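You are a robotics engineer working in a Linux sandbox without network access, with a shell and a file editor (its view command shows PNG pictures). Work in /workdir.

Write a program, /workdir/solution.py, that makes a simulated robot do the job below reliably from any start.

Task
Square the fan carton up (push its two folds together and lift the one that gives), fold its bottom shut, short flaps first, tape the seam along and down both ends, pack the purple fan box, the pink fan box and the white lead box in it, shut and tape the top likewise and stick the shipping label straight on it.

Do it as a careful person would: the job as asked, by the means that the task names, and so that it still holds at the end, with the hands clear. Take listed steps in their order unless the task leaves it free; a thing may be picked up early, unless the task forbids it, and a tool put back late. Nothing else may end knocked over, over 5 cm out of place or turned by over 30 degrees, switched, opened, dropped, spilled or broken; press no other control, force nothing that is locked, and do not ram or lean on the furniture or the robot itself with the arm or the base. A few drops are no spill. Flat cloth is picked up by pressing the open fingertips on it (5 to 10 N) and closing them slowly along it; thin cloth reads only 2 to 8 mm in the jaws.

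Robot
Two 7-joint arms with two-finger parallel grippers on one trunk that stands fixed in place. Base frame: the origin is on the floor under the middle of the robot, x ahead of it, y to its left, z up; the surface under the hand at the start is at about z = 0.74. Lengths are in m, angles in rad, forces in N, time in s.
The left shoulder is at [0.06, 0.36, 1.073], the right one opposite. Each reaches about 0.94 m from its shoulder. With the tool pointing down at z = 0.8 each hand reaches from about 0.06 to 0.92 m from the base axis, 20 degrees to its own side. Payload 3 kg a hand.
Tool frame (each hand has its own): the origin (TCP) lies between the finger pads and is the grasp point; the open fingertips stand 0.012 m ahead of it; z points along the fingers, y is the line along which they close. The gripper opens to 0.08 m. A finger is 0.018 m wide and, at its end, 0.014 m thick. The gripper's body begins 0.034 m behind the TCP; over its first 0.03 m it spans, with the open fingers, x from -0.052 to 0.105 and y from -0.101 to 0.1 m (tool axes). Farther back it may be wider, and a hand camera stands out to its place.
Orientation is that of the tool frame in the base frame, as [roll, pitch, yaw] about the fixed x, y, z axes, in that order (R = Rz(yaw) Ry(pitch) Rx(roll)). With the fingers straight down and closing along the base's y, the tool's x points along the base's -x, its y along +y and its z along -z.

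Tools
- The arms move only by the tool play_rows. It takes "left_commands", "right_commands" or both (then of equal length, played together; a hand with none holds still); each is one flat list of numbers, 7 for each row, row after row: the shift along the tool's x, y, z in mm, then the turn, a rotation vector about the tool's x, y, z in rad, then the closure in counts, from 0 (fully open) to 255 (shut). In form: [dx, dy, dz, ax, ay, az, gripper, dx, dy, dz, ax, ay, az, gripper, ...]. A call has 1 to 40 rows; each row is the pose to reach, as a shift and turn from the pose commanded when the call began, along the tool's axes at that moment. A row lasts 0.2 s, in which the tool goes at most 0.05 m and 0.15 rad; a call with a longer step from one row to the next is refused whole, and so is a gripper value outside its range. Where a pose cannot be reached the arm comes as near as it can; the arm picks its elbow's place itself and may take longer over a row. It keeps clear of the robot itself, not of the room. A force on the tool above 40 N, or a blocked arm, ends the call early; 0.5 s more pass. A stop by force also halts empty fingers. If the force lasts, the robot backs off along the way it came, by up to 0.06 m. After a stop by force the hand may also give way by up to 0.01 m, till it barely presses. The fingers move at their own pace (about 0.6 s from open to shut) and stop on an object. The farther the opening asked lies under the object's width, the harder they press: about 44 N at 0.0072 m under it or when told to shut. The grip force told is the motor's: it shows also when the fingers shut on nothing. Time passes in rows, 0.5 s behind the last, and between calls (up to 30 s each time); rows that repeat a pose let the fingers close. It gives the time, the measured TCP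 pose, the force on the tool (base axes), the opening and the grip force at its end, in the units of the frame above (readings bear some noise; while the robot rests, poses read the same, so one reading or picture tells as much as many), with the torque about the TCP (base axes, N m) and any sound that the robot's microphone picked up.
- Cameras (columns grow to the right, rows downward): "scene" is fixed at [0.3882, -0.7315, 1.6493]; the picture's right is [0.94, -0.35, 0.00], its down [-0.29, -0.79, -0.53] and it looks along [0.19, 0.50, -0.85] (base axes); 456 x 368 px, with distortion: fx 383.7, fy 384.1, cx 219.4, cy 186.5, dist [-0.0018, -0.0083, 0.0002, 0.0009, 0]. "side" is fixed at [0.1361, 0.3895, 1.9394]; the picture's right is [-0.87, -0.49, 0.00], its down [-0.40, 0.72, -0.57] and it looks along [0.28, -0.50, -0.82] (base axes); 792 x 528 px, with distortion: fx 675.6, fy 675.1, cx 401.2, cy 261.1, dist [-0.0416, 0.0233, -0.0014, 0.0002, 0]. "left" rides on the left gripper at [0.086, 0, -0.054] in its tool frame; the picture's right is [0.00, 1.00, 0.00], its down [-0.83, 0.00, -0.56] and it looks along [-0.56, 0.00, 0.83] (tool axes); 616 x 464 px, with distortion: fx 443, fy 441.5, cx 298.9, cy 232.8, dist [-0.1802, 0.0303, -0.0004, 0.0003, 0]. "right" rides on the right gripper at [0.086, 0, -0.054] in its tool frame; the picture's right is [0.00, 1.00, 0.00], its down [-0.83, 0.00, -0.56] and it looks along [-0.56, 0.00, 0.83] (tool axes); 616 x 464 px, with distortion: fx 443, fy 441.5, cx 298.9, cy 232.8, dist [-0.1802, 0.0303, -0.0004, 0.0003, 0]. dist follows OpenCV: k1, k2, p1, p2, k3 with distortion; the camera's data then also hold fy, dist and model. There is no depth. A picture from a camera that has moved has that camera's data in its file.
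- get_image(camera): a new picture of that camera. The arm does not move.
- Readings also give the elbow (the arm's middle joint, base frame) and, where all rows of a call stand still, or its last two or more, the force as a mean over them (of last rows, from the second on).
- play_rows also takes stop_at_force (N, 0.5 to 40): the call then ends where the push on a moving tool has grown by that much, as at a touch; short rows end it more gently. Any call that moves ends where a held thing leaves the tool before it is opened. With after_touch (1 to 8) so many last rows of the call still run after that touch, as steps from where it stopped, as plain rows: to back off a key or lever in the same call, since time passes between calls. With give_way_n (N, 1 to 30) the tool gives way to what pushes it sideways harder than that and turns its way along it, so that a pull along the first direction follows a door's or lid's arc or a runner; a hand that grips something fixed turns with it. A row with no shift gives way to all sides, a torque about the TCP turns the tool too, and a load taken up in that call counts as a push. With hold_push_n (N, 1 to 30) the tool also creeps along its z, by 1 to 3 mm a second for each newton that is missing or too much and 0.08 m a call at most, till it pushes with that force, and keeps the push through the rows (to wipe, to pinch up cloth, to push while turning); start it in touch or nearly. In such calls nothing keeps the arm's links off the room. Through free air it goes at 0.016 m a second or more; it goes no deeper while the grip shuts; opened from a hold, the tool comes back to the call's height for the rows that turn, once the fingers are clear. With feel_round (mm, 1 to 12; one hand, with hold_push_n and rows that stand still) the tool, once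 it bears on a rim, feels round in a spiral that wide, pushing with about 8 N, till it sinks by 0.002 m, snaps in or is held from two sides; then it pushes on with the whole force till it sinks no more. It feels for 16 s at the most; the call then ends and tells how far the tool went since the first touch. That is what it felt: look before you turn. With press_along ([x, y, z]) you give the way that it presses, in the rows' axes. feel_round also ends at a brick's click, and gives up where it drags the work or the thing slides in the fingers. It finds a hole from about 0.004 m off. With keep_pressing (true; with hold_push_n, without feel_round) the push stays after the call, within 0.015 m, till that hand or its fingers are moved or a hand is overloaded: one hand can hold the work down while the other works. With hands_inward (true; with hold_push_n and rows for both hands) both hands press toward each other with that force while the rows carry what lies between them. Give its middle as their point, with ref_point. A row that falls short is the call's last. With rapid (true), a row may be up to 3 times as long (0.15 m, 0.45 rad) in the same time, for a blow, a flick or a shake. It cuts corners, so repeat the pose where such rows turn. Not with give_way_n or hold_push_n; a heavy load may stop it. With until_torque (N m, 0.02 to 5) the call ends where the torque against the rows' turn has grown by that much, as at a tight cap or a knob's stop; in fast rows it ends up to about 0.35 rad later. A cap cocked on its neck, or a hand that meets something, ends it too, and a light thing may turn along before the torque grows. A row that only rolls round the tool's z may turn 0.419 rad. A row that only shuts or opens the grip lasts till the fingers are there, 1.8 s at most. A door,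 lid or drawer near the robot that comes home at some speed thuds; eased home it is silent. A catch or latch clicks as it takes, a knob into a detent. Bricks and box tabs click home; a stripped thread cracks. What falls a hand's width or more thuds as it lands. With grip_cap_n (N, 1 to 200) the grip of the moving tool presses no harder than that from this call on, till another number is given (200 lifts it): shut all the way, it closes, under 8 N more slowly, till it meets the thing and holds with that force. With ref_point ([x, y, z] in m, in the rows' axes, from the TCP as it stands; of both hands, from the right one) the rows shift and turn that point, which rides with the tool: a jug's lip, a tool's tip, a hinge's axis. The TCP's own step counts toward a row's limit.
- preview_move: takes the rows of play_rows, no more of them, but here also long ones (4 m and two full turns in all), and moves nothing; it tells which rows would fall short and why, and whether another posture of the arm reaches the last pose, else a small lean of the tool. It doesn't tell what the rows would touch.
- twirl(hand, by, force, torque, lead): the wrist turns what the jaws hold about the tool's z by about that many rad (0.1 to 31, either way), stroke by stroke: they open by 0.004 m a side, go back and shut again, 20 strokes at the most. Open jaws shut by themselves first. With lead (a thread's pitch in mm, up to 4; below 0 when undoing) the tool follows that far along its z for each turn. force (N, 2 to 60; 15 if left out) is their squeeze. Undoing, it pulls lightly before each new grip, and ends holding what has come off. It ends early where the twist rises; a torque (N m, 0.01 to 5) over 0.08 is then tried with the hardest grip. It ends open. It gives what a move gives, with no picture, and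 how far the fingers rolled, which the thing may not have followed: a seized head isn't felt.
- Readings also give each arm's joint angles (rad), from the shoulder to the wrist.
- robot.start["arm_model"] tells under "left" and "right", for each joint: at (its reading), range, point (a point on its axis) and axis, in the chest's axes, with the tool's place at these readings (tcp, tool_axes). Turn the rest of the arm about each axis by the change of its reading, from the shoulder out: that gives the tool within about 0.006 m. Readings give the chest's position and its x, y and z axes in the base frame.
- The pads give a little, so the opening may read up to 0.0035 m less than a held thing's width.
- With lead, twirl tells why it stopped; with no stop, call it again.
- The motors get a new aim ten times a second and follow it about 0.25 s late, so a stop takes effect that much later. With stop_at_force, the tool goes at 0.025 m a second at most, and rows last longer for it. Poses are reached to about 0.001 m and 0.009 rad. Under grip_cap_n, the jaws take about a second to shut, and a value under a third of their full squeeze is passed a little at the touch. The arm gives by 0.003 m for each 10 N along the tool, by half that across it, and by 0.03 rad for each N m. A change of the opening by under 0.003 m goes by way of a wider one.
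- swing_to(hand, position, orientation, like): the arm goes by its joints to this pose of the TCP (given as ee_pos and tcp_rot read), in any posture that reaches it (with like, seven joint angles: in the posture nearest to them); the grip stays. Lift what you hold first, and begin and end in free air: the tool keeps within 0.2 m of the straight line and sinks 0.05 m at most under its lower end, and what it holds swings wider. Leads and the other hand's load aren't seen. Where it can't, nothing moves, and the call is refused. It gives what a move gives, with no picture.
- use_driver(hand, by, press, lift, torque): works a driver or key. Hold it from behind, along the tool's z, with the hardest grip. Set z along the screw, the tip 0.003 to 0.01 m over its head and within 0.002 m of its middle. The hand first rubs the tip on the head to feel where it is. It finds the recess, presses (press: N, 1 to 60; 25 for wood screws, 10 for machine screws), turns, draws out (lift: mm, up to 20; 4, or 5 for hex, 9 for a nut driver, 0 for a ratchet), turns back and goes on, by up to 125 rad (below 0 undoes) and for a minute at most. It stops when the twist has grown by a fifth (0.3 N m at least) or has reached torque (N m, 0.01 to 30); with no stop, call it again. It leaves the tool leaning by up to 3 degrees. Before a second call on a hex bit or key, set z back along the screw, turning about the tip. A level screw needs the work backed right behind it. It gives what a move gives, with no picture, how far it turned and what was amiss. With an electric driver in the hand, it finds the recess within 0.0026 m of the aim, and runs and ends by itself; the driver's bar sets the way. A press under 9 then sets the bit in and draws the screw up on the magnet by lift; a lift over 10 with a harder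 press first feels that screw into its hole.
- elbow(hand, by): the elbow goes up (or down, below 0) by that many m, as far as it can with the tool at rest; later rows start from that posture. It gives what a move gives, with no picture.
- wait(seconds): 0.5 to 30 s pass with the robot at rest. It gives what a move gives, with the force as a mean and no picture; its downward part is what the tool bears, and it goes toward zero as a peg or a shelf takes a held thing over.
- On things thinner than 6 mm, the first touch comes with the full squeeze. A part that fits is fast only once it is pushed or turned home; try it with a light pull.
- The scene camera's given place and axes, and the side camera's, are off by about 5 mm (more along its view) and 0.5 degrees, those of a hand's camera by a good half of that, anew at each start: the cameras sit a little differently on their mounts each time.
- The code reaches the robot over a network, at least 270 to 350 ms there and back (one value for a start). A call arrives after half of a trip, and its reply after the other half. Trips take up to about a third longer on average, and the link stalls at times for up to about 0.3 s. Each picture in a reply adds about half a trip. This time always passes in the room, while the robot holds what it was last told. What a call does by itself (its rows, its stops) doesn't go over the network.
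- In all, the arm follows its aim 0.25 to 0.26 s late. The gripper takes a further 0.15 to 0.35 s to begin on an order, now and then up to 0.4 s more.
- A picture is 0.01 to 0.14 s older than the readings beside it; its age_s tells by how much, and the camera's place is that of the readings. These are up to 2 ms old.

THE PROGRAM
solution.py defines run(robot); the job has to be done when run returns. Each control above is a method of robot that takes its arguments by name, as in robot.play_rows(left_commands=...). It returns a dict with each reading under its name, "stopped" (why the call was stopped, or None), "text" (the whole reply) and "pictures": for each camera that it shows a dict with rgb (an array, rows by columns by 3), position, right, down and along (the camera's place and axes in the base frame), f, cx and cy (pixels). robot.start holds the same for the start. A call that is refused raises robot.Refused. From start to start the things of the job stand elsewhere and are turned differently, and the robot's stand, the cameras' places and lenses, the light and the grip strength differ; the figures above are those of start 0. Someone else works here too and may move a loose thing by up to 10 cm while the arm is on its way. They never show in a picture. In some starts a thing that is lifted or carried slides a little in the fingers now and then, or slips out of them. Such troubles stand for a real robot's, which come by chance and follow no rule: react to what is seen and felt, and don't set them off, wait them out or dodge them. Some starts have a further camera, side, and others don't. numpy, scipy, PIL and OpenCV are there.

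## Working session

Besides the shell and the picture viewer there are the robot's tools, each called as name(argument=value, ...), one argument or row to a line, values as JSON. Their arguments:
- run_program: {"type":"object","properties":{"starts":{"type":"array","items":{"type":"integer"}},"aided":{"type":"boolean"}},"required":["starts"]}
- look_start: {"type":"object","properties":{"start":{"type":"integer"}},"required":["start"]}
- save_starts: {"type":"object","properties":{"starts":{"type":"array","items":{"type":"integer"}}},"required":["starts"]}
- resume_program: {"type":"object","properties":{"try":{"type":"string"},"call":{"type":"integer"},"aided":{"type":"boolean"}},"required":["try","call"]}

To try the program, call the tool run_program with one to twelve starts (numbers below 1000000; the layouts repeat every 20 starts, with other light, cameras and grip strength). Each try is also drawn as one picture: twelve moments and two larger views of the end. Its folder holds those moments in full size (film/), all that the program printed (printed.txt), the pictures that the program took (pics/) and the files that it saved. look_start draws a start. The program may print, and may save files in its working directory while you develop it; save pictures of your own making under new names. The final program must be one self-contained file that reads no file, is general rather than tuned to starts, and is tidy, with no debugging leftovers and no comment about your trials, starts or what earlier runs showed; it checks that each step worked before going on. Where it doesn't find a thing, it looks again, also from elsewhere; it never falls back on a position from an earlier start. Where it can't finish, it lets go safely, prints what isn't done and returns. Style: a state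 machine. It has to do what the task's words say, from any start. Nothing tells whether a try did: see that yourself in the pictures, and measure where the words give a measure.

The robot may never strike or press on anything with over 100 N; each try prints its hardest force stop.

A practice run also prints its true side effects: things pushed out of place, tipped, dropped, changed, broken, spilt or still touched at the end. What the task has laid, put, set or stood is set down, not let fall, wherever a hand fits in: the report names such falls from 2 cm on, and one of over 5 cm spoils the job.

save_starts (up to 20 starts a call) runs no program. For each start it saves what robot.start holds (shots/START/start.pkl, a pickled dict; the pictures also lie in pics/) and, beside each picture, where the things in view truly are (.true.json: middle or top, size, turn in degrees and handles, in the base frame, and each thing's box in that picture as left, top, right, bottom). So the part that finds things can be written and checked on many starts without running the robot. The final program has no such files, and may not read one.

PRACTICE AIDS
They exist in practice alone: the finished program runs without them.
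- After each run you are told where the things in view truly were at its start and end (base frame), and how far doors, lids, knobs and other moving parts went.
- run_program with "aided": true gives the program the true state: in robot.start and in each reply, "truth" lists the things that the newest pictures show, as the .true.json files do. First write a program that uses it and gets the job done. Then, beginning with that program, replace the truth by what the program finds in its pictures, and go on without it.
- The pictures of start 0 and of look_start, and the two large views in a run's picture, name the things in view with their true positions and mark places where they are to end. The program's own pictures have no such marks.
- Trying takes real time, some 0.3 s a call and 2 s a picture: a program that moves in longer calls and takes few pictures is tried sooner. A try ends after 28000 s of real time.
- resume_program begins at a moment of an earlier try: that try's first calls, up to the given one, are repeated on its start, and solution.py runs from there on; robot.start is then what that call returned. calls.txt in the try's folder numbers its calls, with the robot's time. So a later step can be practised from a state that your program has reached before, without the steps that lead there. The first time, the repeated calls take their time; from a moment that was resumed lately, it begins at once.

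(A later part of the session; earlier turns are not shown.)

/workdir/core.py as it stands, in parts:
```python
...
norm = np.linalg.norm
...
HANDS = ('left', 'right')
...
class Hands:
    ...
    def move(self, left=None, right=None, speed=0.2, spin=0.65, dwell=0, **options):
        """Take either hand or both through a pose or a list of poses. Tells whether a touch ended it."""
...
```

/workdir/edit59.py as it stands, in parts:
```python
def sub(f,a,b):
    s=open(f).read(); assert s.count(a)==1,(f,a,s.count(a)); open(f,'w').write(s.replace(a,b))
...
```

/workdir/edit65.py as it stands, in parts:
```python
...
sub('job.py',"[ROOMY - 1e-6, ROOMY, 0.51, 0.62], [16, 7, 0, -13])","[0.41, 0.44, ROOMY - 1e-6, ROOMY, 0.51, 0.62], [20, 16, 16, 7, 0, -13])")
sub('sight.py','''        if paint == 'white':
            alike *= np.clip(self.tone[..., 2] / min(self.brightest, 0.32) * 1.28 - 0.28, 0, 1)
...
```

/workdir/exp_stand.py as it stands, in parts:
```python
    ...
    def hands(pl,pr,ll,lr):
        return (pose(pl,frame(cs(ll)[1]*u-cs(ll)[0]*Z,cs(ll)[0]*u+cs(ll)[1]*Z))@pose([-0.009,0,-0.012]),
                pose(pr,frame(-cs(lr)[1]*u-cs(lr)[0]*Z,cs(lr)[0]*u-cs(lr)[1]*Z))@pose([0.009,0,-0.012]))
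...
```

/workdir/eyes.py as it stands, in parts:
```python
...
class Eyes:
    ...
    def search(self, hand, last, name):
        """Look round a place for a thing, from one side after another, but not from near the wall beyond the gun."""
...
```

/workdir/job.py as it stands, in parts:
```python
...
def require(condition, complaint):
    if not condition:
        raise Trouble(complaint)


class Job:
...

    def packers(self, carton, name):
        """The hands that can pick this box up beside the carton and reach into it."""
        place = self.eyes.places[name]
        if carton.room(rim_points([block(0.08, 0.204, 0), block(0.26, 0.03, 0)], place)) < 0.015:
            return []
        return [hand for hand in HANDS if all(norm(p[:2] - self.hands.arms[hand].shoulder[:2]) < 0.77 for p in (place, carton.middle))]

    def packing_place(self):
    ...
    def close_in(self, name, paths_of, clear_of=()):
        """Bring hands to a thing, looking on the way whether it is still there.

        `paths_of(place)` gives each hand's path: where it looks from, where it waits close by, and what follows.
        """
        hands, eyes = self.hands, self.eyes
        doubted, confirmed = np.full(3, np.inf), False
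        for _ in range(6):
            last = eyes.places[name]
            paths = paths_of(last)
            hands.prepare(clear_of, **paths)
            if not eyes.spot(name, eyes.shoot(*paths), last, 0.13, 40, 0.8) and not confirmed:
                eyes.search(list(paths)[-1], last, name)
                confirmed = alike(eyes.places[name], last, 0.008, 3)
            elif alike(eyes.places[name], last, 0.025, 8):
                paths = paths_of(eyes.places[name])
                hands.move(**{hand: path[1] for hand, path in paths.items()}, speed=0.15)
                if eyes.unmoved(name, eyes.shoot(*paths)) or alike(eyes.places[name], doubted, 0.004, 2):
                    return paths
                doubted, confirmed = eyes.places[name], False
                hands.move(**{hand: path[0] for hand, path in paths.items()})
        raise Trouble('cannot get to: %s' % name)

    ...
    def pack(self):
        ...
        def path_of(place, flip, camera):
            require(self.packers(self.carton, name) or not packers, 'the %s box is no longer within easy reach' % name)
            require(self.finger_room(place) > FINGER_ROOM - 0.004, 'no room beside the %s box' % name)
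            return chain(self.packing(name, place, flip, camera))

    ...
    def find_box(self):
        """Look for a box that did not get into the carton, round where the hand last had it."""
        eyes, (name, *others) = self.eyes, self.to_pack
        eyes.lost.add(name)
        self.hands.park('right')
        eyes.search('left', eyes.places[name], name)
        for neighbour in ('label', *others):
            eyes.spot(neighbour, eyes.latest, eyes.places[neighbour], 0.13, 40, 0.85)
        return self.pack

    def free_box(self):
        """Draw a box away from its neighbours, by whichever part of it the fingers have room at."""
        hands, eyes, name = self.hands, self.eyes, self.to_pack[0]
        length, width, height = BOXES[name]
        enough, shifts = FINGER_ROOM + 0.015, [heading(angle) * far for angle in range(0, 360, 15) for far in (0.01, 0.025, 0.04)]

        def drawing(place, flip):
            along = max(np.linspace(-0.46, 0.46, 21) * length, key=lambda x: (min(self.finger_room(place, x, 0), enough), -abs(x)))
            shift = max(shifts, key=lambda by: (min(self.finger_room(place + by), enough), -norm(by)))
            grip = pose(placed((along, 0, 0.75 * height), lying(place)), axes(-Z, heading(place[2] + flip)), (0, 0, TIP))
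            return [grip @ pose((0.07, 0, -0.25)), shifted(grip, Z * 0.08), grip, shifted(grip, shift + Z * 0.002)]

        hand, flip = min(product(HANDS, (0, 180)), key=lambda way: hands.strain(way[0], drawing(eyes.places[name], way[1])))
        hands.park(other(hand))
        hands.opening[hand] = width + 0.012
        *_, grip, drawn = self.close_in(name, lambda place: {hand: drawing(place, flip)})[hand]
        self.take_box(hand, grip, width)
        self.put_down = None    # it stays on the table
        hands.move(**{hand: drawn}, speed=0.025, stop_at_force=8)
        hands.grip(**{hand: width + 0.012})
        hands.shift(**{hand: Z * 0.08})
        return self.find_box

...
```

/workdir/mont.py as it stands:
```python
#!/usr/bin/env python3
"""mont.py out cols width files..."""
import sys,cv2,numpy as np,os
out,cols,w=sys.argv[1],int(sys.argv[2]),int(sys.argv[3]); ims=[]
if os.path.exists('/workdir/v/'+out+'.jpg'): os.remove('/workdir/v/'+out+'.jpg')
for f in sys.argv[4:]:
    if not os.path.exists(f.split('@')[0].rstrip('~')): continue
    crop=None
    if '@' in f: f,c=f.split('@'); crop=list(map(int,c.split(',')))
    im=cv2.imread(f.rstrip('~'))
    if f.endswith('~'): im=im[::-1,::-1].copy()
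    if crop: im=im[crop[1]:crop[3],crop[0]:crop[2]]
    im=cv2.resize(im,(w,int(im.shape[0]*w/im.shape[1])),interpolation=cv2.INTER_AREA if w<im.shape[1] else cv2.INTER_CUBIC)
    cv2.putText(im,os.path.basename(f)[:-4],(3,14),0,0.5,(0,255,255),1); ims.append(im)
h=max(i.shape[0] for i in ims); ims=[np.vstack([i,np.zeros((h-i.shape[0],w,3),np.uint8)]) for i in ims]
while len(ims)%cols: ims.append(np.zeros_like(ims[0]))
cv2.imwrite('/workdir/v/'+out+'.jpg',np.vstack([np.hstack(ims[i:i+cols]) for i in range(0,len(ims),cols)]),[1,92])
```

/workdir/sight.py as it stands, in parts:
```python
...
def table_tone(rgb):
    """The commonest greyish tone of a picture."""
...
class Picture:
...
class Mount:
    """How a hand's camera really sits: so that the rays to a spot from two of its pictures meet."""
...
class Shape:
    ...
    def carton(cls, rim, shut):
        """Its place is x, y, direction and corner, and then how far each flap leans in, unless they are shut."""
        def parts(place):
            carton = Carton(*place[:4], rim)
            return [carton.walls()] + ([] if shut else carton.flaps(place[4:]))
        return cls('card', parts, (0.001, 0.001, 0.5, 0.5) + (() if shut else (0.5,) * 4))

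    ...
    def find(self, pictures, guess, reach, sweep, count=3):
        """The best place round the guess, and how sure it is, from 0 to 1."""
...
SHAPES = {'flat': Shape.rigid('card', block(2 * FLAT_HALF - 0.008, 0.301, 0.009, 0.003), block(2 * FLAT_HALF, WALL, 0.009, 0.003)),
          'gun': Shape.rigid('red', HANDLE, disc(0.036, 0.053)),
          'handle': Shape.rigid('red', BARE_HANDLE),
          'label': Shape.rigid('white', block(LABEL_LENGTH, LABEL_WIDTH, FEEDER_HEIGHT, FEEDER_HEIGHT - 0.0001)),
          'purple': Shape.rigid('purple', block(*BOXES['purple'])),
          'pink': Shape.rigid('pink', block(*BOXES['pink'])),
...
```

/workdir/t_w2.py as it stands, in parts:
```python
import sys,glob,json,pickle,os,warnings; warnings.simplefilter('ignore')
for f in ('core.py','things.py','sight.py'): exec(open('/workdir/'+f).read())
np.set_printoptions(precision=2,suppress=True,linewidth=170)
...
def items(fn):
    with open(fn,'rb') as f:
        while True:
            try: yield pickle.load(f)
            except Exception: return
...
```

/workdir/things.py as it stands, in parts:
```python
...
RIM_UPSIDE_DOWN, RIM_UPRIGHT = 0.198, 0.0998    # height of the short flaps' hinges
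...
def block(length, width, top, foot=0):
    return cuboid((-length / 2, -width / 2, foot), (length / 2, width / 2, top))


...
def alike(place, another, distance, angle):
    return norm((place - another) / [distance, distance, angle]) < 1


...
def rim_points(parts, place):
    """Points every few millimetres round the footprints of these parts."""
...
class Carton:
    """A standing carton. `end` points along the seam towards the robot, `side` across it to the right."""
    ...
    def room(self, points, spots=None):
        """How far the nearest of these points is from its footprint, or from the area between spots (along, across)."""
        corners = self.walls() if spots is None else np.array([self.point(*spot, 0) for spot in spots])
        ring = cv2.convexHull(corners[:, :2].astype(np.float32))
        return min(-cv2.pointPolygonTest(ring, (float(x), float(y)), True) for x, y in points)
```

```bash
cd /workdir && export OMP_NUM_THREADS=1 OPENBLAS_NUM_THREADS=1 && grep -n "def block" -A8 things.py sight.py; grep -n "def rim_points" -A10 things.py sight.py; grep -n "def room" -A8 things.py; grep -n "def search" -A22 eyes.py;  grep -n "def unmoved" -A16 eyes.py; python3 mont.py a 4 380 runs/070_start517/pics/{495_left,496_right,503_left,511_right}.png runs/070_start523/pics/{516_left,517_right,525_left,532_right}.png
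cat > t_reach.py <<'E'
import sys,glob,json
for f in ('core.py','things.py','sight.py','eyes.py'): exec(open('/workdir/'+f).read())
def load(f):
    d=json.load(open(f[:-3]+'json')); d['rgb']=cv2.imread(f)[...,::-1].copy(); return d
for s,ks,w,c in ((517,('503_left','511_right'),(.663,.016,91),(.626,-.206)),(523,('525_left','532_right'),(.512,-.145,93),(.457,-.37))):
    F=sorted(glob.glob('runs/070_start%d/pics/*t.png'%s),key=lambda f:int(f.split('/')[-1].split('_')[0]))
    grey={h:table_tone(load([f for f in F if h in f][1])['rgb']) for h in HANDS}
    C=Carton(*c,180,90,RIM_UPRIGHT)
    print('true room',C.room(rim_points([block(0.08, 0.204, 0), block(0.26, 0.03, 0)], np.array(w))))
    for k in ks:
        p=Picture(load('runs/070_start%d/pics/%s.png'%(s,k)),Mount(),grey[k.split('_')[1]],0.08)
        pl,sure=SHAPES['white'].find([p],np.array(w),.13,40)
        print(s,k,pl.round(3),round(sure,2),C.room(rim_points([block(0.08, 0.204, 0), block(0.26, 0.03, 0)], pl)), [round(norm(pl[:2]-np.array(sh)),3) for sh in ((.06,.36),(.06,-.36))])
E
python3 t_reach.py
```

```text
things.py:36:def block(length, width, top, foot=0):
things.py-37-    return cuboid((-length / 2, -width / 2, foot), (length / 2, width / 2, top))
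things.py-38-
things.py-39-
things.py-40-def disc(radius, height):
things.py-41-    return np.array([heading(angle) * radius + Z * height for angle in range(0, 360, 15)])
things.py-42-
things.py-43-
things.py-44-def lying(place):
things.py:62:def rim_points(parts, place):
things.py-63-    """Points every few millimetres round the footprints of these parts."""
things.py-64-    points = []
things.py-65-    for part in parts:
things.py-66-        ring = cv2.convexHull(placed(part, lying(place))[:, :2].astype(np.float32))[:, 0]
things.py-67-        points += [np.linspace(a, b, int(norm(b - a) / 0.005) + 2) for a, b in zip(ring, np.roll(ring, -1, axis=0))]
things.py-68-    return np.vstack(points)
things.py-69-
things.py-70-
things.py-71-class Carton:
things.py-72-    """A standing carton. `end` points along the seam towards the robot, `side` across it to the right."""
99:    def room(self, points, spots=None):
100-        """How far the nearest of these points is from its footprint, or from the area between spots (along, across)."""
101-        corners = self.walls() if spots is None else np.array([self.point(*spot, 0) for spot in spots])
102-        ring = cv2.convexHull(corners[:, :2].astype(np.float32))
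103-        return min(-cv2.pointPolygonTest(ring, (float(x), float(y)), True) for x, y in points)
70:    def search(self, hand, last, name):
71-        """Look round a place for a thing, from one side after another, but not from near the wall beyond the gun."""
72-        for side in (180, 130, 230):
73-            view = self.lookout(hand, lying(last)[:3, 3], side, 0.62, 14)
74-            pictures = self.look(**{hand: shifted(view, Y * max(0, self.gun_home[1] - 0.04 - view[1, 3]))})
75-            if self.spot(name, pictures, last, 0.28, 180 if name == 'gun' else 90):
76-                return
77-        raise Trouble('not found: %s' % name)
78-
79-    def gun_attitude(self):
80-        """Find the gun by its handle, and tell how it lies. Only the roll tells the handle's ends apart."""
81-        def tape(place, start, end):
82-            return self.latest[0].share('tape', placed(np.linspace(start, end, 24) + X * HANDLE_TO_ROLL, lying(place)))
83-
84-        self.search('right', self.places['gun'], 'handle')
85-        self.search('right', self.places['handle'], 'handle')      # with all of the gun in view
86-        ends = self.places['handle'], self.places['handle'] + Z * 180
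87-        handle = self.places['handle'] = max(ends, key=lambda end: tape(end, (0, -0.085, 0.05), (0, 0.03, 0.05)))
88-        if self.spot('gun', self.latest, handle, 0.16, 180):
89-            roll = lying(self.places['gun'])
90-            if sum(self.latest[0].share(paint, placed(disc(radius, 0.053), roll)) for paint, radius in (('red', 0.025), ('tape', 0.047))) > 1.15:
91-                return 'upright'
92-        self.places['gun'] = handle
95:    def unmoved(self, name, pictures):
96-        last = self.places[name]
97-        place, seen = (TIPPED_SHAPES if self.tipped[name] else SHAPES)[name].fit(pictures, last, (0.012, 0.008, 0.005))
98-        return seen > 0.45 and alike(place, last, 0.008, 3)
99-
100-    def views(self, carton, height, hands=HANDS):
101-        """Sets of pictures of the standing carton, each from other sides."""
102-        for turn, up in ((0, height), (20, 0.52), (-20, 0.52)):
103-            sides = {'left': 125 + turn, 'right': 265 + turn}
104-            yield self.look(**{hand: self.lookout(hand, carton.point(0, 0, 0), sides[hand], up, 29) for hand in hands})
105-
106-    def carton(self, guess, *states):
107-        """The standing carton, measured near where it should be, and which of these states its flaps are in; or None."""
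108-        for pictures in self.views(guess, 0.42 if states == (SHUT,) else 0.48):
109-            fits = [(*Shape.carton(guess.rim, flaps is SHUT).find(pictures, [*guess.place, *flaps], 0.12, 30), flaps) for flaps in states]
110-            place, sureness, flaps = max(fits, key=lambda fit: fit[1])
111-            if sureness > 0.62:
true room -0.011791989207267761Traceback (most recent call last):
  File "/workdir/t_reach.py", line 13, in <module>
    print(s,k,pl.round(3),round(sure,2),C.room(rim_points([block(0.08, 0.204, 0), block(0.26, 0.03, 0)], pl)), [round(norm(pl[:2]-np.array(sh)),3) for sh in ((.06,.36),(.06,-.36))])
              ^^^^^^^^
AttributeError: 'NoneType' object has no attribute 'round'
```

View /workdir/v/a.jpg

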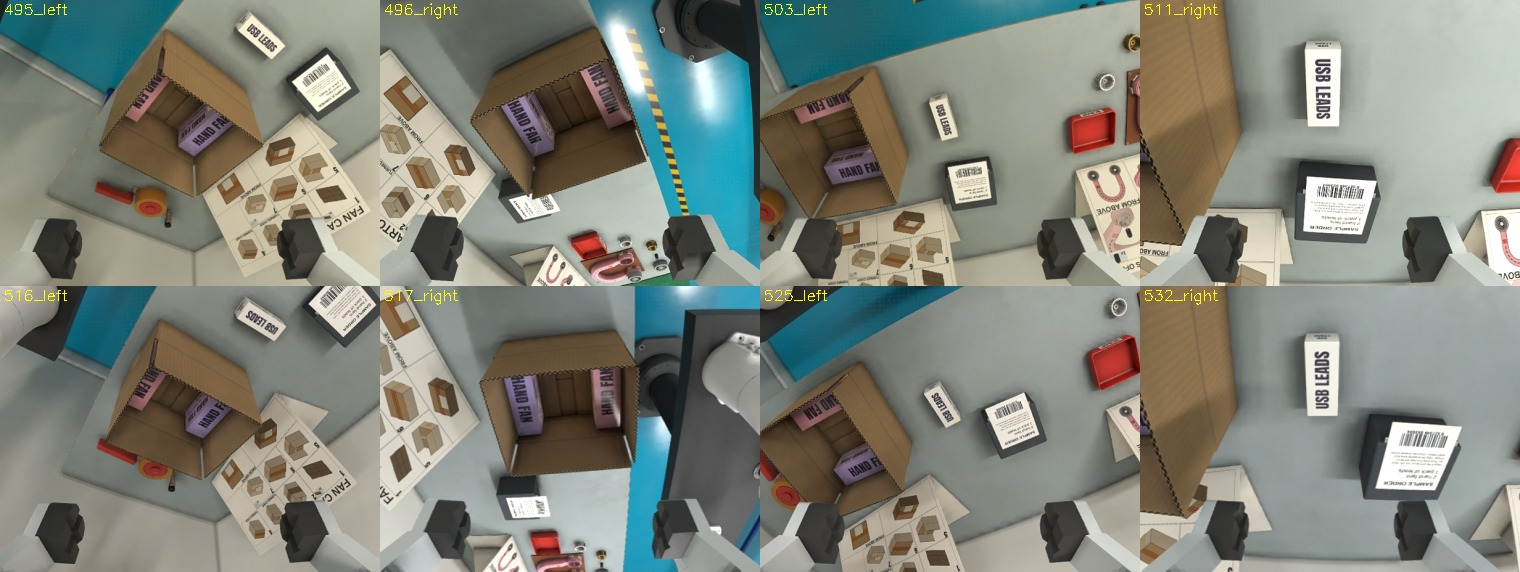

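```bash
cd /workdir && export OMP_NUM_THREADS=1 OPENBLAS_NUM_THREADS=1 && sed -i 's/.016,91)/.016,1)/; s/-.145,93)/-.145,3)/' t_reach.py && python3 t_reach.py; sed -n 1,35p job.py; sed -n 965,1008p job.py; grep -n "def alike" -A4 *.py | grep -v "^solution\|^good" | head -8
```

```text
true room 0.01576744019985199
517 503_left [0.66  0.014 1.106] 0.91 0.013886265456676483 [np.float64(0.693), np.float64(0.707)]
517 511_right [0.656 0.015 1.024] 0.93 0.015090346336364746 [np.float64(0.689), np.float64(0.705)]
true room 0.01749633252620697
523 525_left [ 0.51  -0.148  3.805] 0.93 0.014182090759277344 [np.float64(0.679), np.float64(0.498)]
523 532_right [ 0.511 -0.146  3.597] 0.92 0.015939444303512573 [np.float64(0.678), np.float64(0.499)]


# ---------------------------------------------------------------------------
# The job
# ---------------------------------------------------------------------------

TAPE_DOWN = 0.051               # how far the tape goes down each end
UNDER_EDGE = 0.019              # where the roller meets the last wall; any higher, it catches on the wall's top
FIRST_LEAN = -7                 # the gun leans ahead: at first so little that its frame clears the carton's edge,
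TOP_LEAN = -15                  # then by this much,
END_LEANS = (-66, -60, -54, -48)    # on the last wall as far as the arm allows, for the jaws bear little twist,
CUT_LEAN = -35                  # and at last so little that its blade meets that wall
JAMMED = 20                     # newtons on a roller that no longer runs along a wall
LABEL_OFFSET = 0.049            # from the seam to the label's middle
BOX_END = {'purple': -1, 'pink': 1, 'white': 0}  # where each box goes: far end, near end, middle
ROOMY = 0.475                   # from the right shoulder to the carton's middle
ASKEW = 205                     # a seam's bearing beyond which the left arm is cramped at the carton's side
CLAMP_ROOM = [(-0.02, -0.1), (0.02, -0.1), (-0.02, -0.19), (0.02, -0.19)]   # what the left hand needs to set it down,
ROLLER_ROOM = [(-0.12, 0), (-0.15, -0.03), (-0.15, 0.03)]       # what the gun needs beside the far wall,
POKING_ROOM = [(-0.12, -0.08), (-0.195, -0.075), (-0.205, -0.10), (-0.195, -0.12)]     # and the left hand if it pokes there
CLAMP_HEIGHT = 0.018            # from the clamping fingertips to the carton's open end
BOX_SQUEEZE = 20                # newtons; the boxes do not bear the full grip
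FINGER_ROOM = 0.056             # what an open finger needs, from the middle of a box
SQUARING = 'square the carton up'
TRIES = 8                       # how often a state is entered for one step of the job
# The state that follows when one has failed; any other is tried again.
AFTER_FAILURE = {**dict.fromkeys(('stand_up', 'square', 'fold_short', 'fold_long'), 'check_standing'),
                 **dict.fromkeys(('fetch_gun', 'start_tape', 'run_tape', 'end_tape', 'return_gun'), 'recover_gun'),
                 **dict.fromkeys(('pack', 'free_box', 'right_box'), 'check_box'),
                 'make_room': 'survey', 'recover_gun': 'check_tape', 'turn_over': 'check_turned', 'find_box': 'pack',
                 'face_feeder': 'check_label', 'label': 'press_label'}


def chain(stages):
    return [p for stage in stages.values() for p in stage]
        askew = self.eyes.label_on(self.carton, -LABEL_OFFSET)
        if askew is None:
            return self.face_feeder
        self.to_do = ['straighten the label'] if abs(askew) > 8 else []
        return None

    # ----- after a failure -----

    def let_go(self):
        """Set down what is carried, and take the hands up and away; but not one that keeps the flaps shut."""
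        hands = self.hands
        free = ['right'] if self.holding_down else HANDS
        hands.settle(*free)
        if self.put_down:
            self.put_down()
        self.put_down = None
        hands.load('right')
        hands.grip(**{hand: min(hands.gap(hand) + 0.016, WIDE_OPEN) for hand in free})
        hands.retreat(*free)


def attempt(action):
    """What the action returns, and whether it ran to its end."""
    try:
        return action(), True
    except Exception as trouble:
        print('  %s failed: %s' % (action.__name__, trouble))
        return None, False


def run(robot):
    job = Job(robot)
    state, entered = job.survey, Counter()
    while state and entered[state, job.to_do[0]] < TRIES:
        print(state.__name__)
        entered[state, job.to_do[0]] += 1
        following, worked = attempt(state)
        if not worked and any(attempt(job.let_go)[1] for _ in range(TRIES)):
            following = getattr(job, AFTER_FAILURE.get(state.__name__, state.__name__))
        state = following
    if job.to_do:
        job.holding_down = False
        attempt(job.let_go)
    print('Not done: %s.' % '; '.join(job.to_do) if job.to_do else 'All done.')
--
things.py:48:def alike(place, another, distance, angle):
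things.py-49-    return norm((place - another) / [distance, distance, angle]) < 1
things.py-50-
things.py-51-
things.py-52-HANDLE = cuboid((GUN_TAIL, -0.038, 0.016), (-0.059, -0.016, 0.044))
```

```bash
cd /workdir && sed -n 880,964p job.py; grep -n -i "stop\|force" runs/070_start518/calls.txt | head; tail -60 runs/070_start518/calls.txt | awk '{printf "%s:%s:%s ",$1,$2,$4}'
```

```text
    # ----- labelling -----

    def face_feeder(self):
        """Move the carton where it is out of the way to the label, and where both hands have room at its near end."""
        c = self.carton
        cramped = norm((c.point(0.24, -LABEL_OFFSET, 0) - self.hands.arms['right'].shoulder)[:2]) < 0.21
        if cramped or c.direction > ASKEW or c.room(self.label_way()) < 0.02:
            self.line_up()
        return self.label

    def label_way(self):
        return rim_points([LABEL_WAY], self.eyes.places['label'])

    def labelling(self, place, skew):
        """The stages in which the left hand peels the label off by its free end and lays it on a long flap, far end first."""
        c, free_end = self.carton, heading(place[2])

        def pinching(point, behind, pitch):
            """The fingertips on this point of a label that slopes down ahead, at an angle of `skew` to its length."""
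            in_line = axes(-behind * cos(pitch) - Z * sin(pitch), np.cross(behind, Z))
            return pose(point, in_line @ rotation(Y, skew), (0, 0, TIP))

        def laying(angle, pitch, up=0):
            return pinching(c.point(-0.049 + 0.096 * cos(angle), -LABEL_OFFSET, LID + 0.096 * sin(angle) + up), c.end, pitch)

        pinch = pinching(lying(place)[:3, 3] + free_end * (LABEL_LENGTH / 2 - 0.015) + Z * (FEEDER_HEIGHT + 0.003), free_end, 36)
        laid = laying(19, 46)
        return dict(reach=[shifted(pinch @ pose(-Z * 0.10), Z * 0.13), shifted(pinch, free_end * 0.04 + Z * 0.05)],
                    pinch=[shifted(pinch, free_end * 0.035), pinch],
                    peel=[shifted(pinch, Z * 0.105 - free_end * 0.037), shifted(pinch, Z * 0.17 - free_end * 0.02)],
                    carry=[laying(49, 36, 0.07), laying(49, 36, 0.01)],
                    lay=[laying(49, 36, 0.002), laying(40, 38), laying(30, 42), laid],
                    leave=[shifted(laid, c.end * 0.045), shifted(laid, c.end * 0.045 + Z * 0.04 - c.side * 0.04),
                           shifted(laid, Z * 0.08 - c.side * 0.15)])

    def dabs(self):
        """The right hand on its way to the label, and then over each spot at which it presses that down."""
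        c = self.carton
        away = unit(c.side * 1.4 - c.end)
        spots = [fingertip_on(c.point(along, -LABEL_OFFSET, LID + 0.008), Z, leaning(away, 26, away))
                 for along in np.linspace(-0.044, 0.046, 6)]
        return [shifted(spots[0], c.side * 0.12 + Z * 0.06), *spots]

    def dab(self, above):
        self.hands.move(right=above, speed=0.08)
        require(self.hands.touch(6, right=-Z * 0.018), 'the lid was not felt')
        self.hands.bear(12, 0.008, right=-Z)

    def label(self):
        """Lay the label on the carton; the right hand pins its far end while the left one comes off the glue."""
        hands, eyes, dabs = self.hands, self.eyes, self.dabs()
        hands.opening.update(left=0.032, right=0)
        skew = min((0, 15, 30), key=lambda skew: hands.strain('left', chain(self.labelling(eyes.places['label'], skew))) + skew / 100)
        hands.park('right')
        self.close_in('label', lambda place: {'left': chain(self.labelling(place, skew))}, clear_of=dabs[1:])
        stages = self.labelling(eyes.places['label'], skew)
        hands.move(left=stages['pinch'], speed=0.05)
        hands.grip(left=0.010)
        hands.shift(left=Z * 0.010, speed=0.04)
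        hands.grip(left=0)
        hands.move(left=stages['peel'], speed=0.04)
        hands.go_home('right')
        hands.move(left=stages['carry'], speed=0.12)
        hands.move(left=stages['lay'], speed=0.03)
        hands.prepare(right=dabs)
        self.dab(dabs[1])
        hands.grip(left=0.024)
        hands.move(left=stages['leave'], speed=0.04)
        hands.go_home('left')
        hands.move(right=[dabs[1], dabs[0]], speed=0.08)
        return self.press_label

    def press_label(self):
        hands, dabs = self.hands, self.dabs()
        hands.opening['right'] = 0
        hands.prepare(right=dabs)
        for above in dabs[1:]:
            self.dab(above)
            hands.move(right=above, speed=0.04)
        hands.shift(right=Z * 0.08)
        return self.check_label

    def check_label(self):
        self.find_carton(self.carton, SHUT)
481:1131.7:play_rows 482:1134.4:play_rows 483:1137.1:swing_to 484:1140.1:play_rows 485:1140.4:get_image 486:1142.7:play_rows 487:1143.1:get_image 488:1146.2:play_rows 489:1148.0:play_rows 490:1149.3:play_rows 491:1151.2:play_rows 492:1156.4:play_rows 493:1158.1:play_rows 494:1161.9:play_rows 495:1165.0:play_rows 496:1166.0:play_rows 497:1170.6:swing_to 498:1174.1:play_rows 499:1176.7:play_rows 500:1178.5:play_rows 501:1179.9:play_rows 502:1181.4:play_rows 503:1183.2:play_rows 504:1190.2:play_rows 505:1193.4:play_rows 506:1196.3:play_rows 507:1199.4:play_rows 508:1200.6:swing_to 509:1204.1:play_rows 510:1206.7:play_rows 511:1208.5:play_rows 512:1210.0:play_rows 513:1211.4:play_rows 514:1212.7:play_rows 515:1214.3:play_rows 516:1215.8:play_rows 517:1217.0:play_rows 518:1218.3:play_rows 519:1220.0:play_rows 520:1221.5:play_rows 521:1222.8:play_rows 522:1224.0:play_rows 523:1225.7:play_rows 524:1227.2:play_rows 525:1228.5:play_rows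 526:1229.7:play_rows 527:1231.5:play_rows 528:1232.9:play_rows 529:1234.2:play_rows 530:1235.5:play_rows 531:1237.1:play_rows 532:1238.6:play_rows 533:1239.8:play_rows 534:1241.1:play_rows 535:1244.0:play_rows 536:1246.8:swing_to 537:1249.1:swing_to 538:1252.2:play_rows 539:1252.5:get_image 540:1253.0:get_image 
```

```bash
cd /workdir && sed -n 415,482p runs/070_start518/calls.txt | awk '{printf "%s:%s:%s ",$1,$2,substr($4,1,4)}'; echo; ls runs/070_start518/ runs/070_start518/film; ls runs/070_start518/pics/*.png | tail -16 | xargs -n1 basename | tr '\n' ' '; echo; sed -n 1,60p runs/070_start514/calls.txt | awk '{printf "%s:%s:%s ",$1,$2,substr($4,1,4)}'; echo; grep -l "stand_up failed" runs/06*/printed.txt runs/05[5-9]*/printed.txt; grep -l "  label failed" runs/0[4-7]*/printed.txt; grep -n "leant on" -B8 -A6 core.py
```

```text
415:1003.5:swin 416:1006.4:play 417:1008.3:play 418:1009.9:swin 419:1012.2:play 420:1012.6:get_ 421:1015.4:play 422:1018.3:swin 423:1022.3:play 424:1022.6:get_ 425:1026.0:play 426:1030.4:swin 427:1032.4:play 428:1034.9:play 429:1037.6:swin 430:1040.6:play 431:1040.9:get_ 432:1043.1:play 433:1043.5:get_ 434:1046.6:play 435:1048.4:play 436:1049.7:play 437:1051.1:play 438:1053.3:play 439:1055.0:play 440:1058.0:play 441:1060.5:play 442:1062.0:play 443:1066.6:swin 444:1070.1:play 445:1072.8:play 446:1074.4:play 447:1075.9:play 448:1077.2:play 449:1078.5:play 450:1080.2:play 451:1081.7:play 452:1083.2:play 453:1084.4:play 454:1085.7:play 455:1087.3:play 456:1088.8:play 457:1090.3:play 458:1091.6:play 459:1092.8:play 460:1094.6:play 461:1096.1:play 462:1097.4:play 463:1098.6:play 464:1100.4:play 465:1101.9:play 466:1103.3:play 467:1104.6:play 468:1105.8:play 469:1107.4:play 470:1108.9:play 471:1110.2:play 472:1111.4:play 473:1114.3:play 474:1117.1:swin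 475:1119.5:swin 476:1122.7:play 477:1123.0:get_ 478:1123.5:get_ 479:1126.6:play 480:1129.7:swin 481:1131.7:play 482:1134.4:play 
runs/070_start518/:
calls.txt
film
film.png
pics
printed.txt
solution.py

runs/070_start518/film:
00_0s.png
01_43s.png
02_90s.png
03_137s.png
04_199s.png
05_280s.png
06_446s.png
07_618s.png
08_806s.png
09_943s.png
10_1102s.png
11_1253s.png
386_right.png 388_right.png 391_right.png 400_right.png 465_left.png 466_right.png 473_right.png 477_right.png 484_left.png 486_left.png 532_left.png 533_right.png 540_left.png 542_left.png 596_left.png 597_right.png 
1:2.1:play 2:3.9:swin 3:5.4:swin 4:8.2:play 5:8.5:get_ 6:9.2:get_ 7:12.1:play 8:15.2:swin 9:18.0:swin 10:20.0:play 11:20.3:get_ 12:20.8:get_ 13:25.4:play 14:26.9:swin 15:29.0:swin 16:32.4:play 17:32.7:get_ 18:33.3:get_ 19:36.2:play 20:36.5:get_ 21:37.0:get_ 22:40.5:play 23:42.9:play 24:47.3:play 25:54.2:play 26:57.4:play 27:63.0:play 28:65.3:play 29:67.5:play 30:69.1:play 31:70.8:play 32:73.5:play 33:74.5:play 34:77.8:swin 35:81.2:swin 36:85.0:play 37:85.3:get_ 38:85.8:get_ 39:92.2:play 40:94.7:swin 41:97.5:swin 42:101.2:play 43:102.6:play 44:105.0:play 45:109.0:play 46:110.2:play 47:112.0:play 48:113.0:play 49:115.6:play 50:117.9:swin 51:121.2:swin 52:124.6:play 53:124.9:get_ 54:125.5:get_ 55:129.5:play 56:134.1:swin 57:136.7:swin 58:139.5:play 59:140.9:play 60:143.1:play 
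runs/051_start119/printed.txt
runs/052_start101/printed.txt
runs/060_start403/printed.txt
runs/070_start518/printed.txt
285-            if touched:
286-                way = poses[-1][:3, 3] - self.aim[hand][:3, 3]
287-                gone = (self.measured(hand)[:3, 3] - self.aim[hand][:3, 3]) @ way / max(way @ way, 1e-9)
288-                self.aim[hand] = blend(self.aim[hand], poses[-1], gone)
289-            else:
290-                self.aim[hand] = poses[-1]
291-        if stopped:
292-            self.settle(*(set(HANDS) - set(rows)))
293:        warnings = [words for words in ('out of reach', 'leant on') if words in text]
294-        if (stopped and not touched) or warnings:
295-            self.settle(*(HANDS if 'is now the measured one' in text else rows))
296-            raise Trouble('a move went wrong: %s' % (stopped or warnings[0]))
297-        return touched
298-
299-    def settle(self, *hands):
```

```bash
cd /workdir && python3 mont.py a 3 500 runs/070_start518/pics/{484_left,486_left}.png runs/070_start518/film/10_1102s.png runs/070_start518/pics/{540_left,542_left,596_left}.png; for k in 484 486 540 542; do python3 -c "
import json;d=json.load(open('runs/070_start518/pics/${k}_left.json'));print(d['position'],d['along'])"; done; grep -h "failed" runs/051_start119/printed.txt runs/052_start101/printed.txt runs/060_start403/printed.txt | grep label | cut -c1-200; grep -n "def stand_up" -A62 job.py
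```

```text
[0.5877, 0.1333, 1.058] [0.6346, -0.5371, -0.5556]
[0.6354, 0.1448, 0.9186] [0.6344, -0.5374, -0.5557]
[0.5913, 0.132, 1.0552] [0.6376, -0.5369, -0.5525]
[0.6322, 0.1409, 0.9194] [0.6521, -0.5169, -0.5545]
#554   label failed: a move was cut short: out of reach
#486   label failed: a move was cut short: out of reach
  label failed: a move was cut short: out of reach
234:    def stand_up(self):
235-        hands = self.hands
236-        across = heading(-92)
237-        others = np.vstack([self.footprints(), self.footprints('label', 'purple', 'pink') + across[:2] * 0.12])
238-        options = self.places_along(RIM_UPSIDE_DOWN, lambda x, y: 221, 115, 0.13, 0.52, 0.18)
239-        self.carton = max(options, key=lambda option: min(option.room(others), 0.035))
240-        hands.opening.update(left=0.04, right=0.04)
241-        self.close_in('flat', lambda place: together(*self.standing_up(place).values()))
242-        place, push, hold = self.eyes.places['flat'], 0.0115, 0.003
243-        inward = dict(left=heading(place[2]), right=-heading(place[2]))
244-
245-        def play(stage, **options):
246-            hands.move(**together(self.standing_up(place, push, hold)[stage]), **options)
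247-
248-        play('beside', speed=0.06)
249-        play('pushed', speed=0.02, dwell=3)
250-        push += hands.bear(32, 0.008, **inward)
251-        play('started', speed=0.025)
252-        play('raised', speed=0.06, dwell=3)
253-        hold += hands.bear(7, 0.006, **inward)
254-        self.put_down = self.lower_carton
255-        play('levelled', speed=0.06, spin=0.4)
256-        play('rolled', speed=0.08, spin=0.4)
257-        play('lowered', speed=0.06)
258-        hands.touch(2, left=-Z * 0.016, right=-Z * 0.016)
259-        self.put_down = None
260-        hands.shift(left=-across * 0.035 + Z * 0.01, right=across * 0.035 + Z * 0.01, speed=0.025)
261-        hands.shift(left=-across * 0.04 + Z * 0.03, right=across * 0.04 + Z * 0.03, speed=0.04)
262-        hands.shift(left=-across * 0.03 + Z * 0.1, right=across * 0.03 + Z * 0.1)
263-        return self.check_standing
264-
265-    def check_standing(self):
266-        eyes = self.eyes
267-        found, flaps = eyes.carton(self.carton, OPEN, *SPRUNG)
268-        if self.to_do[0] == SQUARING and (not found or eyes.spot('flat', eyes.latest, eyes.places['flat'], 0.15, 40, 0.8)):
269-            return self.survey
270-        require(found, 'the carton is not standing as it should')
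271-        self.carton = found
272-        if flaps is OPEN or self.to_do[0] == SQUARING:
273-            return self.square
274-        self.hands.go_home('right')
275-        return self.fold_long
276-
277-    def lower_carton(self):
278-        """Lower both hands till the carton stands, going on whenever an arm falls short."""
279-        for _ in range(20):
280-            drop = min(self.hands.aim[hand][2, 3] for hand in HANDS) - TABLE - 0.03
281-            with suppress(Trouble):
282-                self.hands.touch(3, **{hand: -Z * max(drop, 0.001) for hand in HANDS})
283-                return
284-
285-    def carry_carton(self, goal, opening=0.05):
286-        """Pinch both long flaps of the open carton, and set it down square at another place."""
287-        hands, start = self.hands, self.carton
288-        nearer = np.interp(goal.middle[0], [0.5, 0.64], [0, 0.02])
289-
290-        def pinches(share, lift):
291-            c = start.towards(goal, share)
292-            return [pose(c.point(along, across, LONG_HINGE + FLAP - 0.025 + lift), axes(-Z, c.end), (0, 0, TIP))
293-                    for along, across in ((nearer - 0.088, -HALF_WIDTH), (nearer + 0.088, HALF_WIDTH))]
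294-
295-        way = [pinches(share, 0.01) for share in np.linspace(0, 1, 7)]
296-        hands.opening.update(left=opening, right=opening)
```

View /workdir/v/a.jpg

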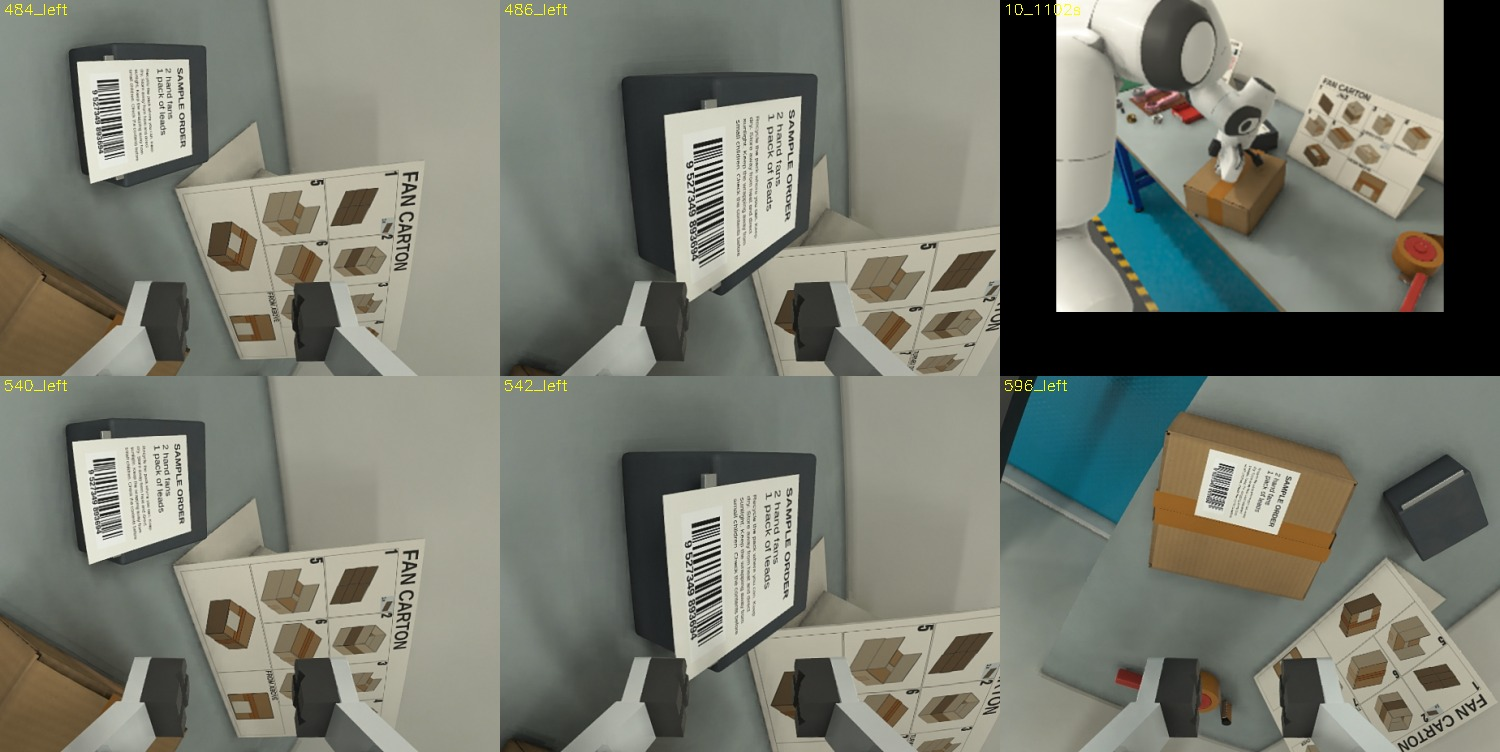

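```bash
cd /workdir && export OMP_NUM_THREADS=1 OPENBLAS_NUM_THREADS=1 && cat > edit71.py <<'E'
from edit59 import sub
sub('job.py', '''    def packers(self, carton, name):
        """The hands that can pick this box up beside the carton and reach into it."""
        place = self.eyes.places[name]
        if carton.room(rim_points([block(0.08, 0.204, 0), block(0.26, 0.03, 0)], place)) < 0.015:
            return []
        return [hand for hand in HANDS if all(norm(p[:2] - self.hands.arms[hand].shoulder[:2]) < 0.77 for p in (place, carton.middle))]
''', '''    def packers(self, carton, name, slack=0):
        """The hands that can pick this box up beside the carton and reach into it."""
        place = self.eyes.places[name]
        if carton.room(rim_points([block(0.08, 0.204, 0), block(0.26, 0.03, 0)], place)) < 0.015 - slack:
            return []
        return [hand for hand, arm in self.hands.arms.items()
                if all(norm(p[:2] - arm.shoulder[:2]) < 0.77 + slack for p in (place, carton.middle))]
''')
sub('job.py', "require(self.packers(self.carton, name) or not packers,", "require(self.packers(self.carton, name, SLACK) or not packers,")
sub('job.py', "FINGER_ROOM - 0.004, 'no room", "FINGER_ROOM - SLACK, 'no room")
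sub('job.py', "SQUARING = 'square", "SLACK = 0.005                   # by how much a second look at a box may differ without changing the plan\nSQUARING = 'square")
sub('job.py', '''        eyes.search('left', eyes.places[name], name)
        for neighbour''', '''        last = eyes.places[name]
        eyes.search('left', last, name)
        if alike(eyes.places[name], last, 0.012, 5):
            eyes.places[name] = last    # as it was seen from closer by
        for neighbour''')
sub('job.py', '''        hands.move(**{hand: drawn}, speed=0.025, stop_at_force=8)
''', '''        hands.move(**{hand: drawn}, speed=0.025, stop_at_force=8)
        eyes.places[name][:2] += (hands.aim[hand] - grip)[:2, 3]
''')
E
python3 edit71.py && grep -n "self.arms = " core.py && diff bak/job_070.py job.py | grep -c '^>' 
cat > solution.py <<'E'
def run(robot):
    print(robot.start['text'][:900])
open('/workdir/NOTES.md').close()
E
python3 t_check.py 070
```

```text
232:        self.arms = {hand: Arm(robot.start, hand) for hand in HANDS}
12
```

resume_program(
  try="070_start514",
  call=28,
  aided=true,
)

```text
start 514: the program ran to its end; ended at 65 s after 0 calls; force stops 0; side effects: pk carton back bottom is still touched; pk carton front bottom is still touched; picture: runs/071_start514/film.png
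truly, at the start (base frame, m): fan carton middle [0.398, -0.17, 0.742], turned -90.0 degrees; purple fan box middle [0.335, 0.088, 0.778], turned -90.0 degrees; fan carton inside top [0.353, -0.17, 0.843], turned -90.0 degrees; pink fan box middle [0.308, 0.227, 0.778], turned 166.0 degrees; white lead box middle [0.348, 0.009, 0.76], turned -89.0 degrees; shipping label middle [0.518, 0.06, 0.815], turned -90.0 degrees; label feeder middle [0.544, 0.06, 0.777], turned -90.0 degrees; leaflet middle [0.737, -0.29, 0.873], turned -90.0 degrees; red scrap tray middle [0.498, 0.375, 0.755], turned -90.0 degrees; fan carton left top flap middle [0.495, -0.15, 0.749], turned to 0.0 degrees (shut 90.0, open 0.0); fan carton front top flap middle [0.499, -0.17, 0.742], turned to 0.0 degrees (shut 90.0, open 0.0); fan carton back top flap middle [0.499, -0.37, 0.753], turned to 0.0 degrees (shut 90.0, open 0.0); fan carton right top flap middle [0.495, -0.39, 0.745], turned to -0.0 degrees (shut 90.0, open 0.0); fan carton left wall middle [0.398, -0.15, 0.749], turned to 2.0 degrees (shut 90.0, open 0.0); fan carton back wall middle [0.398, -0.37, 0.753], turned to 178.0 degrees (shut 90.0, open 0.0); new impeller middle [0.373, 0.415, 0.752], turned -90.0 degrees
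truly, at the end (base frame, m): fan carton middle [0.298, -0.221, 0.941], turned -148.0 degrees; purple fan box middle [0.335, 0.088, 0.778], turned -90.0 degrees; fan carton inside top [0.326, -0.309, 1.003], turned -148.0 degrees; pink fan box middle [0.308, 0.227, 0.778], turned 166.0 degrees; white lead box middle [0.348, 0.009, 0.76], turned -89.0 degrees; shipping label middle [0.518, 0.06, 0.815], turned -90.0 degrees; fan carton right wall middle [0.291, -0.311, 0.939], turned to 135.0 degrees (shut 90.0, open 0.0); fan carton left wall middle [0.484, -0.189, 1.021], turned to 135.0 degrees (shut 90.0, open 0.0); fan carton right bottom flap middle [0.252, -0.309, 1.029], turned to -0.0 degrees (shut 90.0, open 0.0); fan carton back wall middle [0.477, -0.278, 1.019], turned to 45.0 degrees (shut 90.0, open 0.0); fan carton left bottom flap middle [0.446, -0.188, 1.11], turned to 0.0 degrees (shut 90.0, open 0.0); fan carton front bottom flap middle [0.259, -0.221, 1.035], turned to 0.5 degrees (shut 90.0, open 0.0); fan carton right top flap middle [0.33, -0.312, 0.85], turned to -0.0 degrees (shut 90.0, open 0.0); fan carton back bottom flap middle [0.437, -0.277, 1.112], turned to 0.0 degrees (shut 90.0, open 0.0); fan carton left top flap middle [0.523, -0.19, 0.932], turned to 0.0 degrees (shut 90.0, open 0.0); fan carton front top flap middle [0.339, -0.223, 0.848], turned to 0.1 degrees (shut 90.0, open 0.0)
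truly, parts that move: fan carton left top flap turns from 90 (shut) to 0 (open) degrees: 0 at the start, 0 to 0 on the way, 0 at the end; fan carton front top flap turns from 90 (shut) to 0 (open) degrees: 0 at the start, 0 to 0.1 on the way, 0.1 at the end; fan carton back top flap turns from 90 (shut) to 0 (open) degrees: 0 at the start, 0 to 0 on the way, 0 at the end; fan carton right top flap turns from 90 (shut) to 0 (open) degrees: -0 at the start, -0 to -0 on the way, -0 at the end; fan carton left wall turns from 90 (shut) to 0 (open) degrees: 2 at the start, 2 to 135 on the way, 135 at the end; fan carton back wall turns from 90 (shut) to 0 (open) degrees: 178 at the start, 45 to 178 on the way, 45 at the end; fan carton right wall turns from 90 (shut) to 0 (open) degrees: 2 at the start, 2 to 135 on the way, 135 at the end; fan carton back bottom flap turns from 90 (shut) to 0 (open) degrees: 0 at the start, 0 to 0 on the way, 0 at the end
t: 65.3
left_ee_pos: [0.3777, -0.1484, 0.9865]
left_tcp_rot: [-1.557, 0.0, 3.112]
left_force: [0.3, 2.1, -0.7]
left_moment: [-0.07, 0.04, -0.01]
left_finger_gap: 0.0397
left_grasp_force: 0.0
left_joint angles: [0.272, 0.288, 0.534, 2.368, 2.224, 1.134, -1.262]
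left_elbow: [0.199, 0.277, 1.355]
right_ee_pos: [0.3679, -0.351, 0.9871]
right_tcp_rot: [1.562, 0.0, 3.101]
right_force: [0.0, -1.5, -0.3]
right_moment: [0.03, 0.01, 0.02]
right_finger_gap: 0.0398
right_grasp_force: 0.1
right_joint angles: [-0.494, 0.056, -0.14, 2.662, 1.026, 1.817, -1.216]
right_elbow: [0.142, -0.4155, 1.385]
left joints allow a turn about the tool's z of: [2.443, -4.712]
right joints allow a turn about the tool's z of: [3.142, -2.269]
chest position: [0.0003, -0.0001, 1.0731]
chest axes: [[1.0, 0.0, -0.0001], [0.0, 1.0, 0.0001], [0.0001, -0.0001, 1.0]]
stopped in row 7 (left hand): the force on the tool changed b
```

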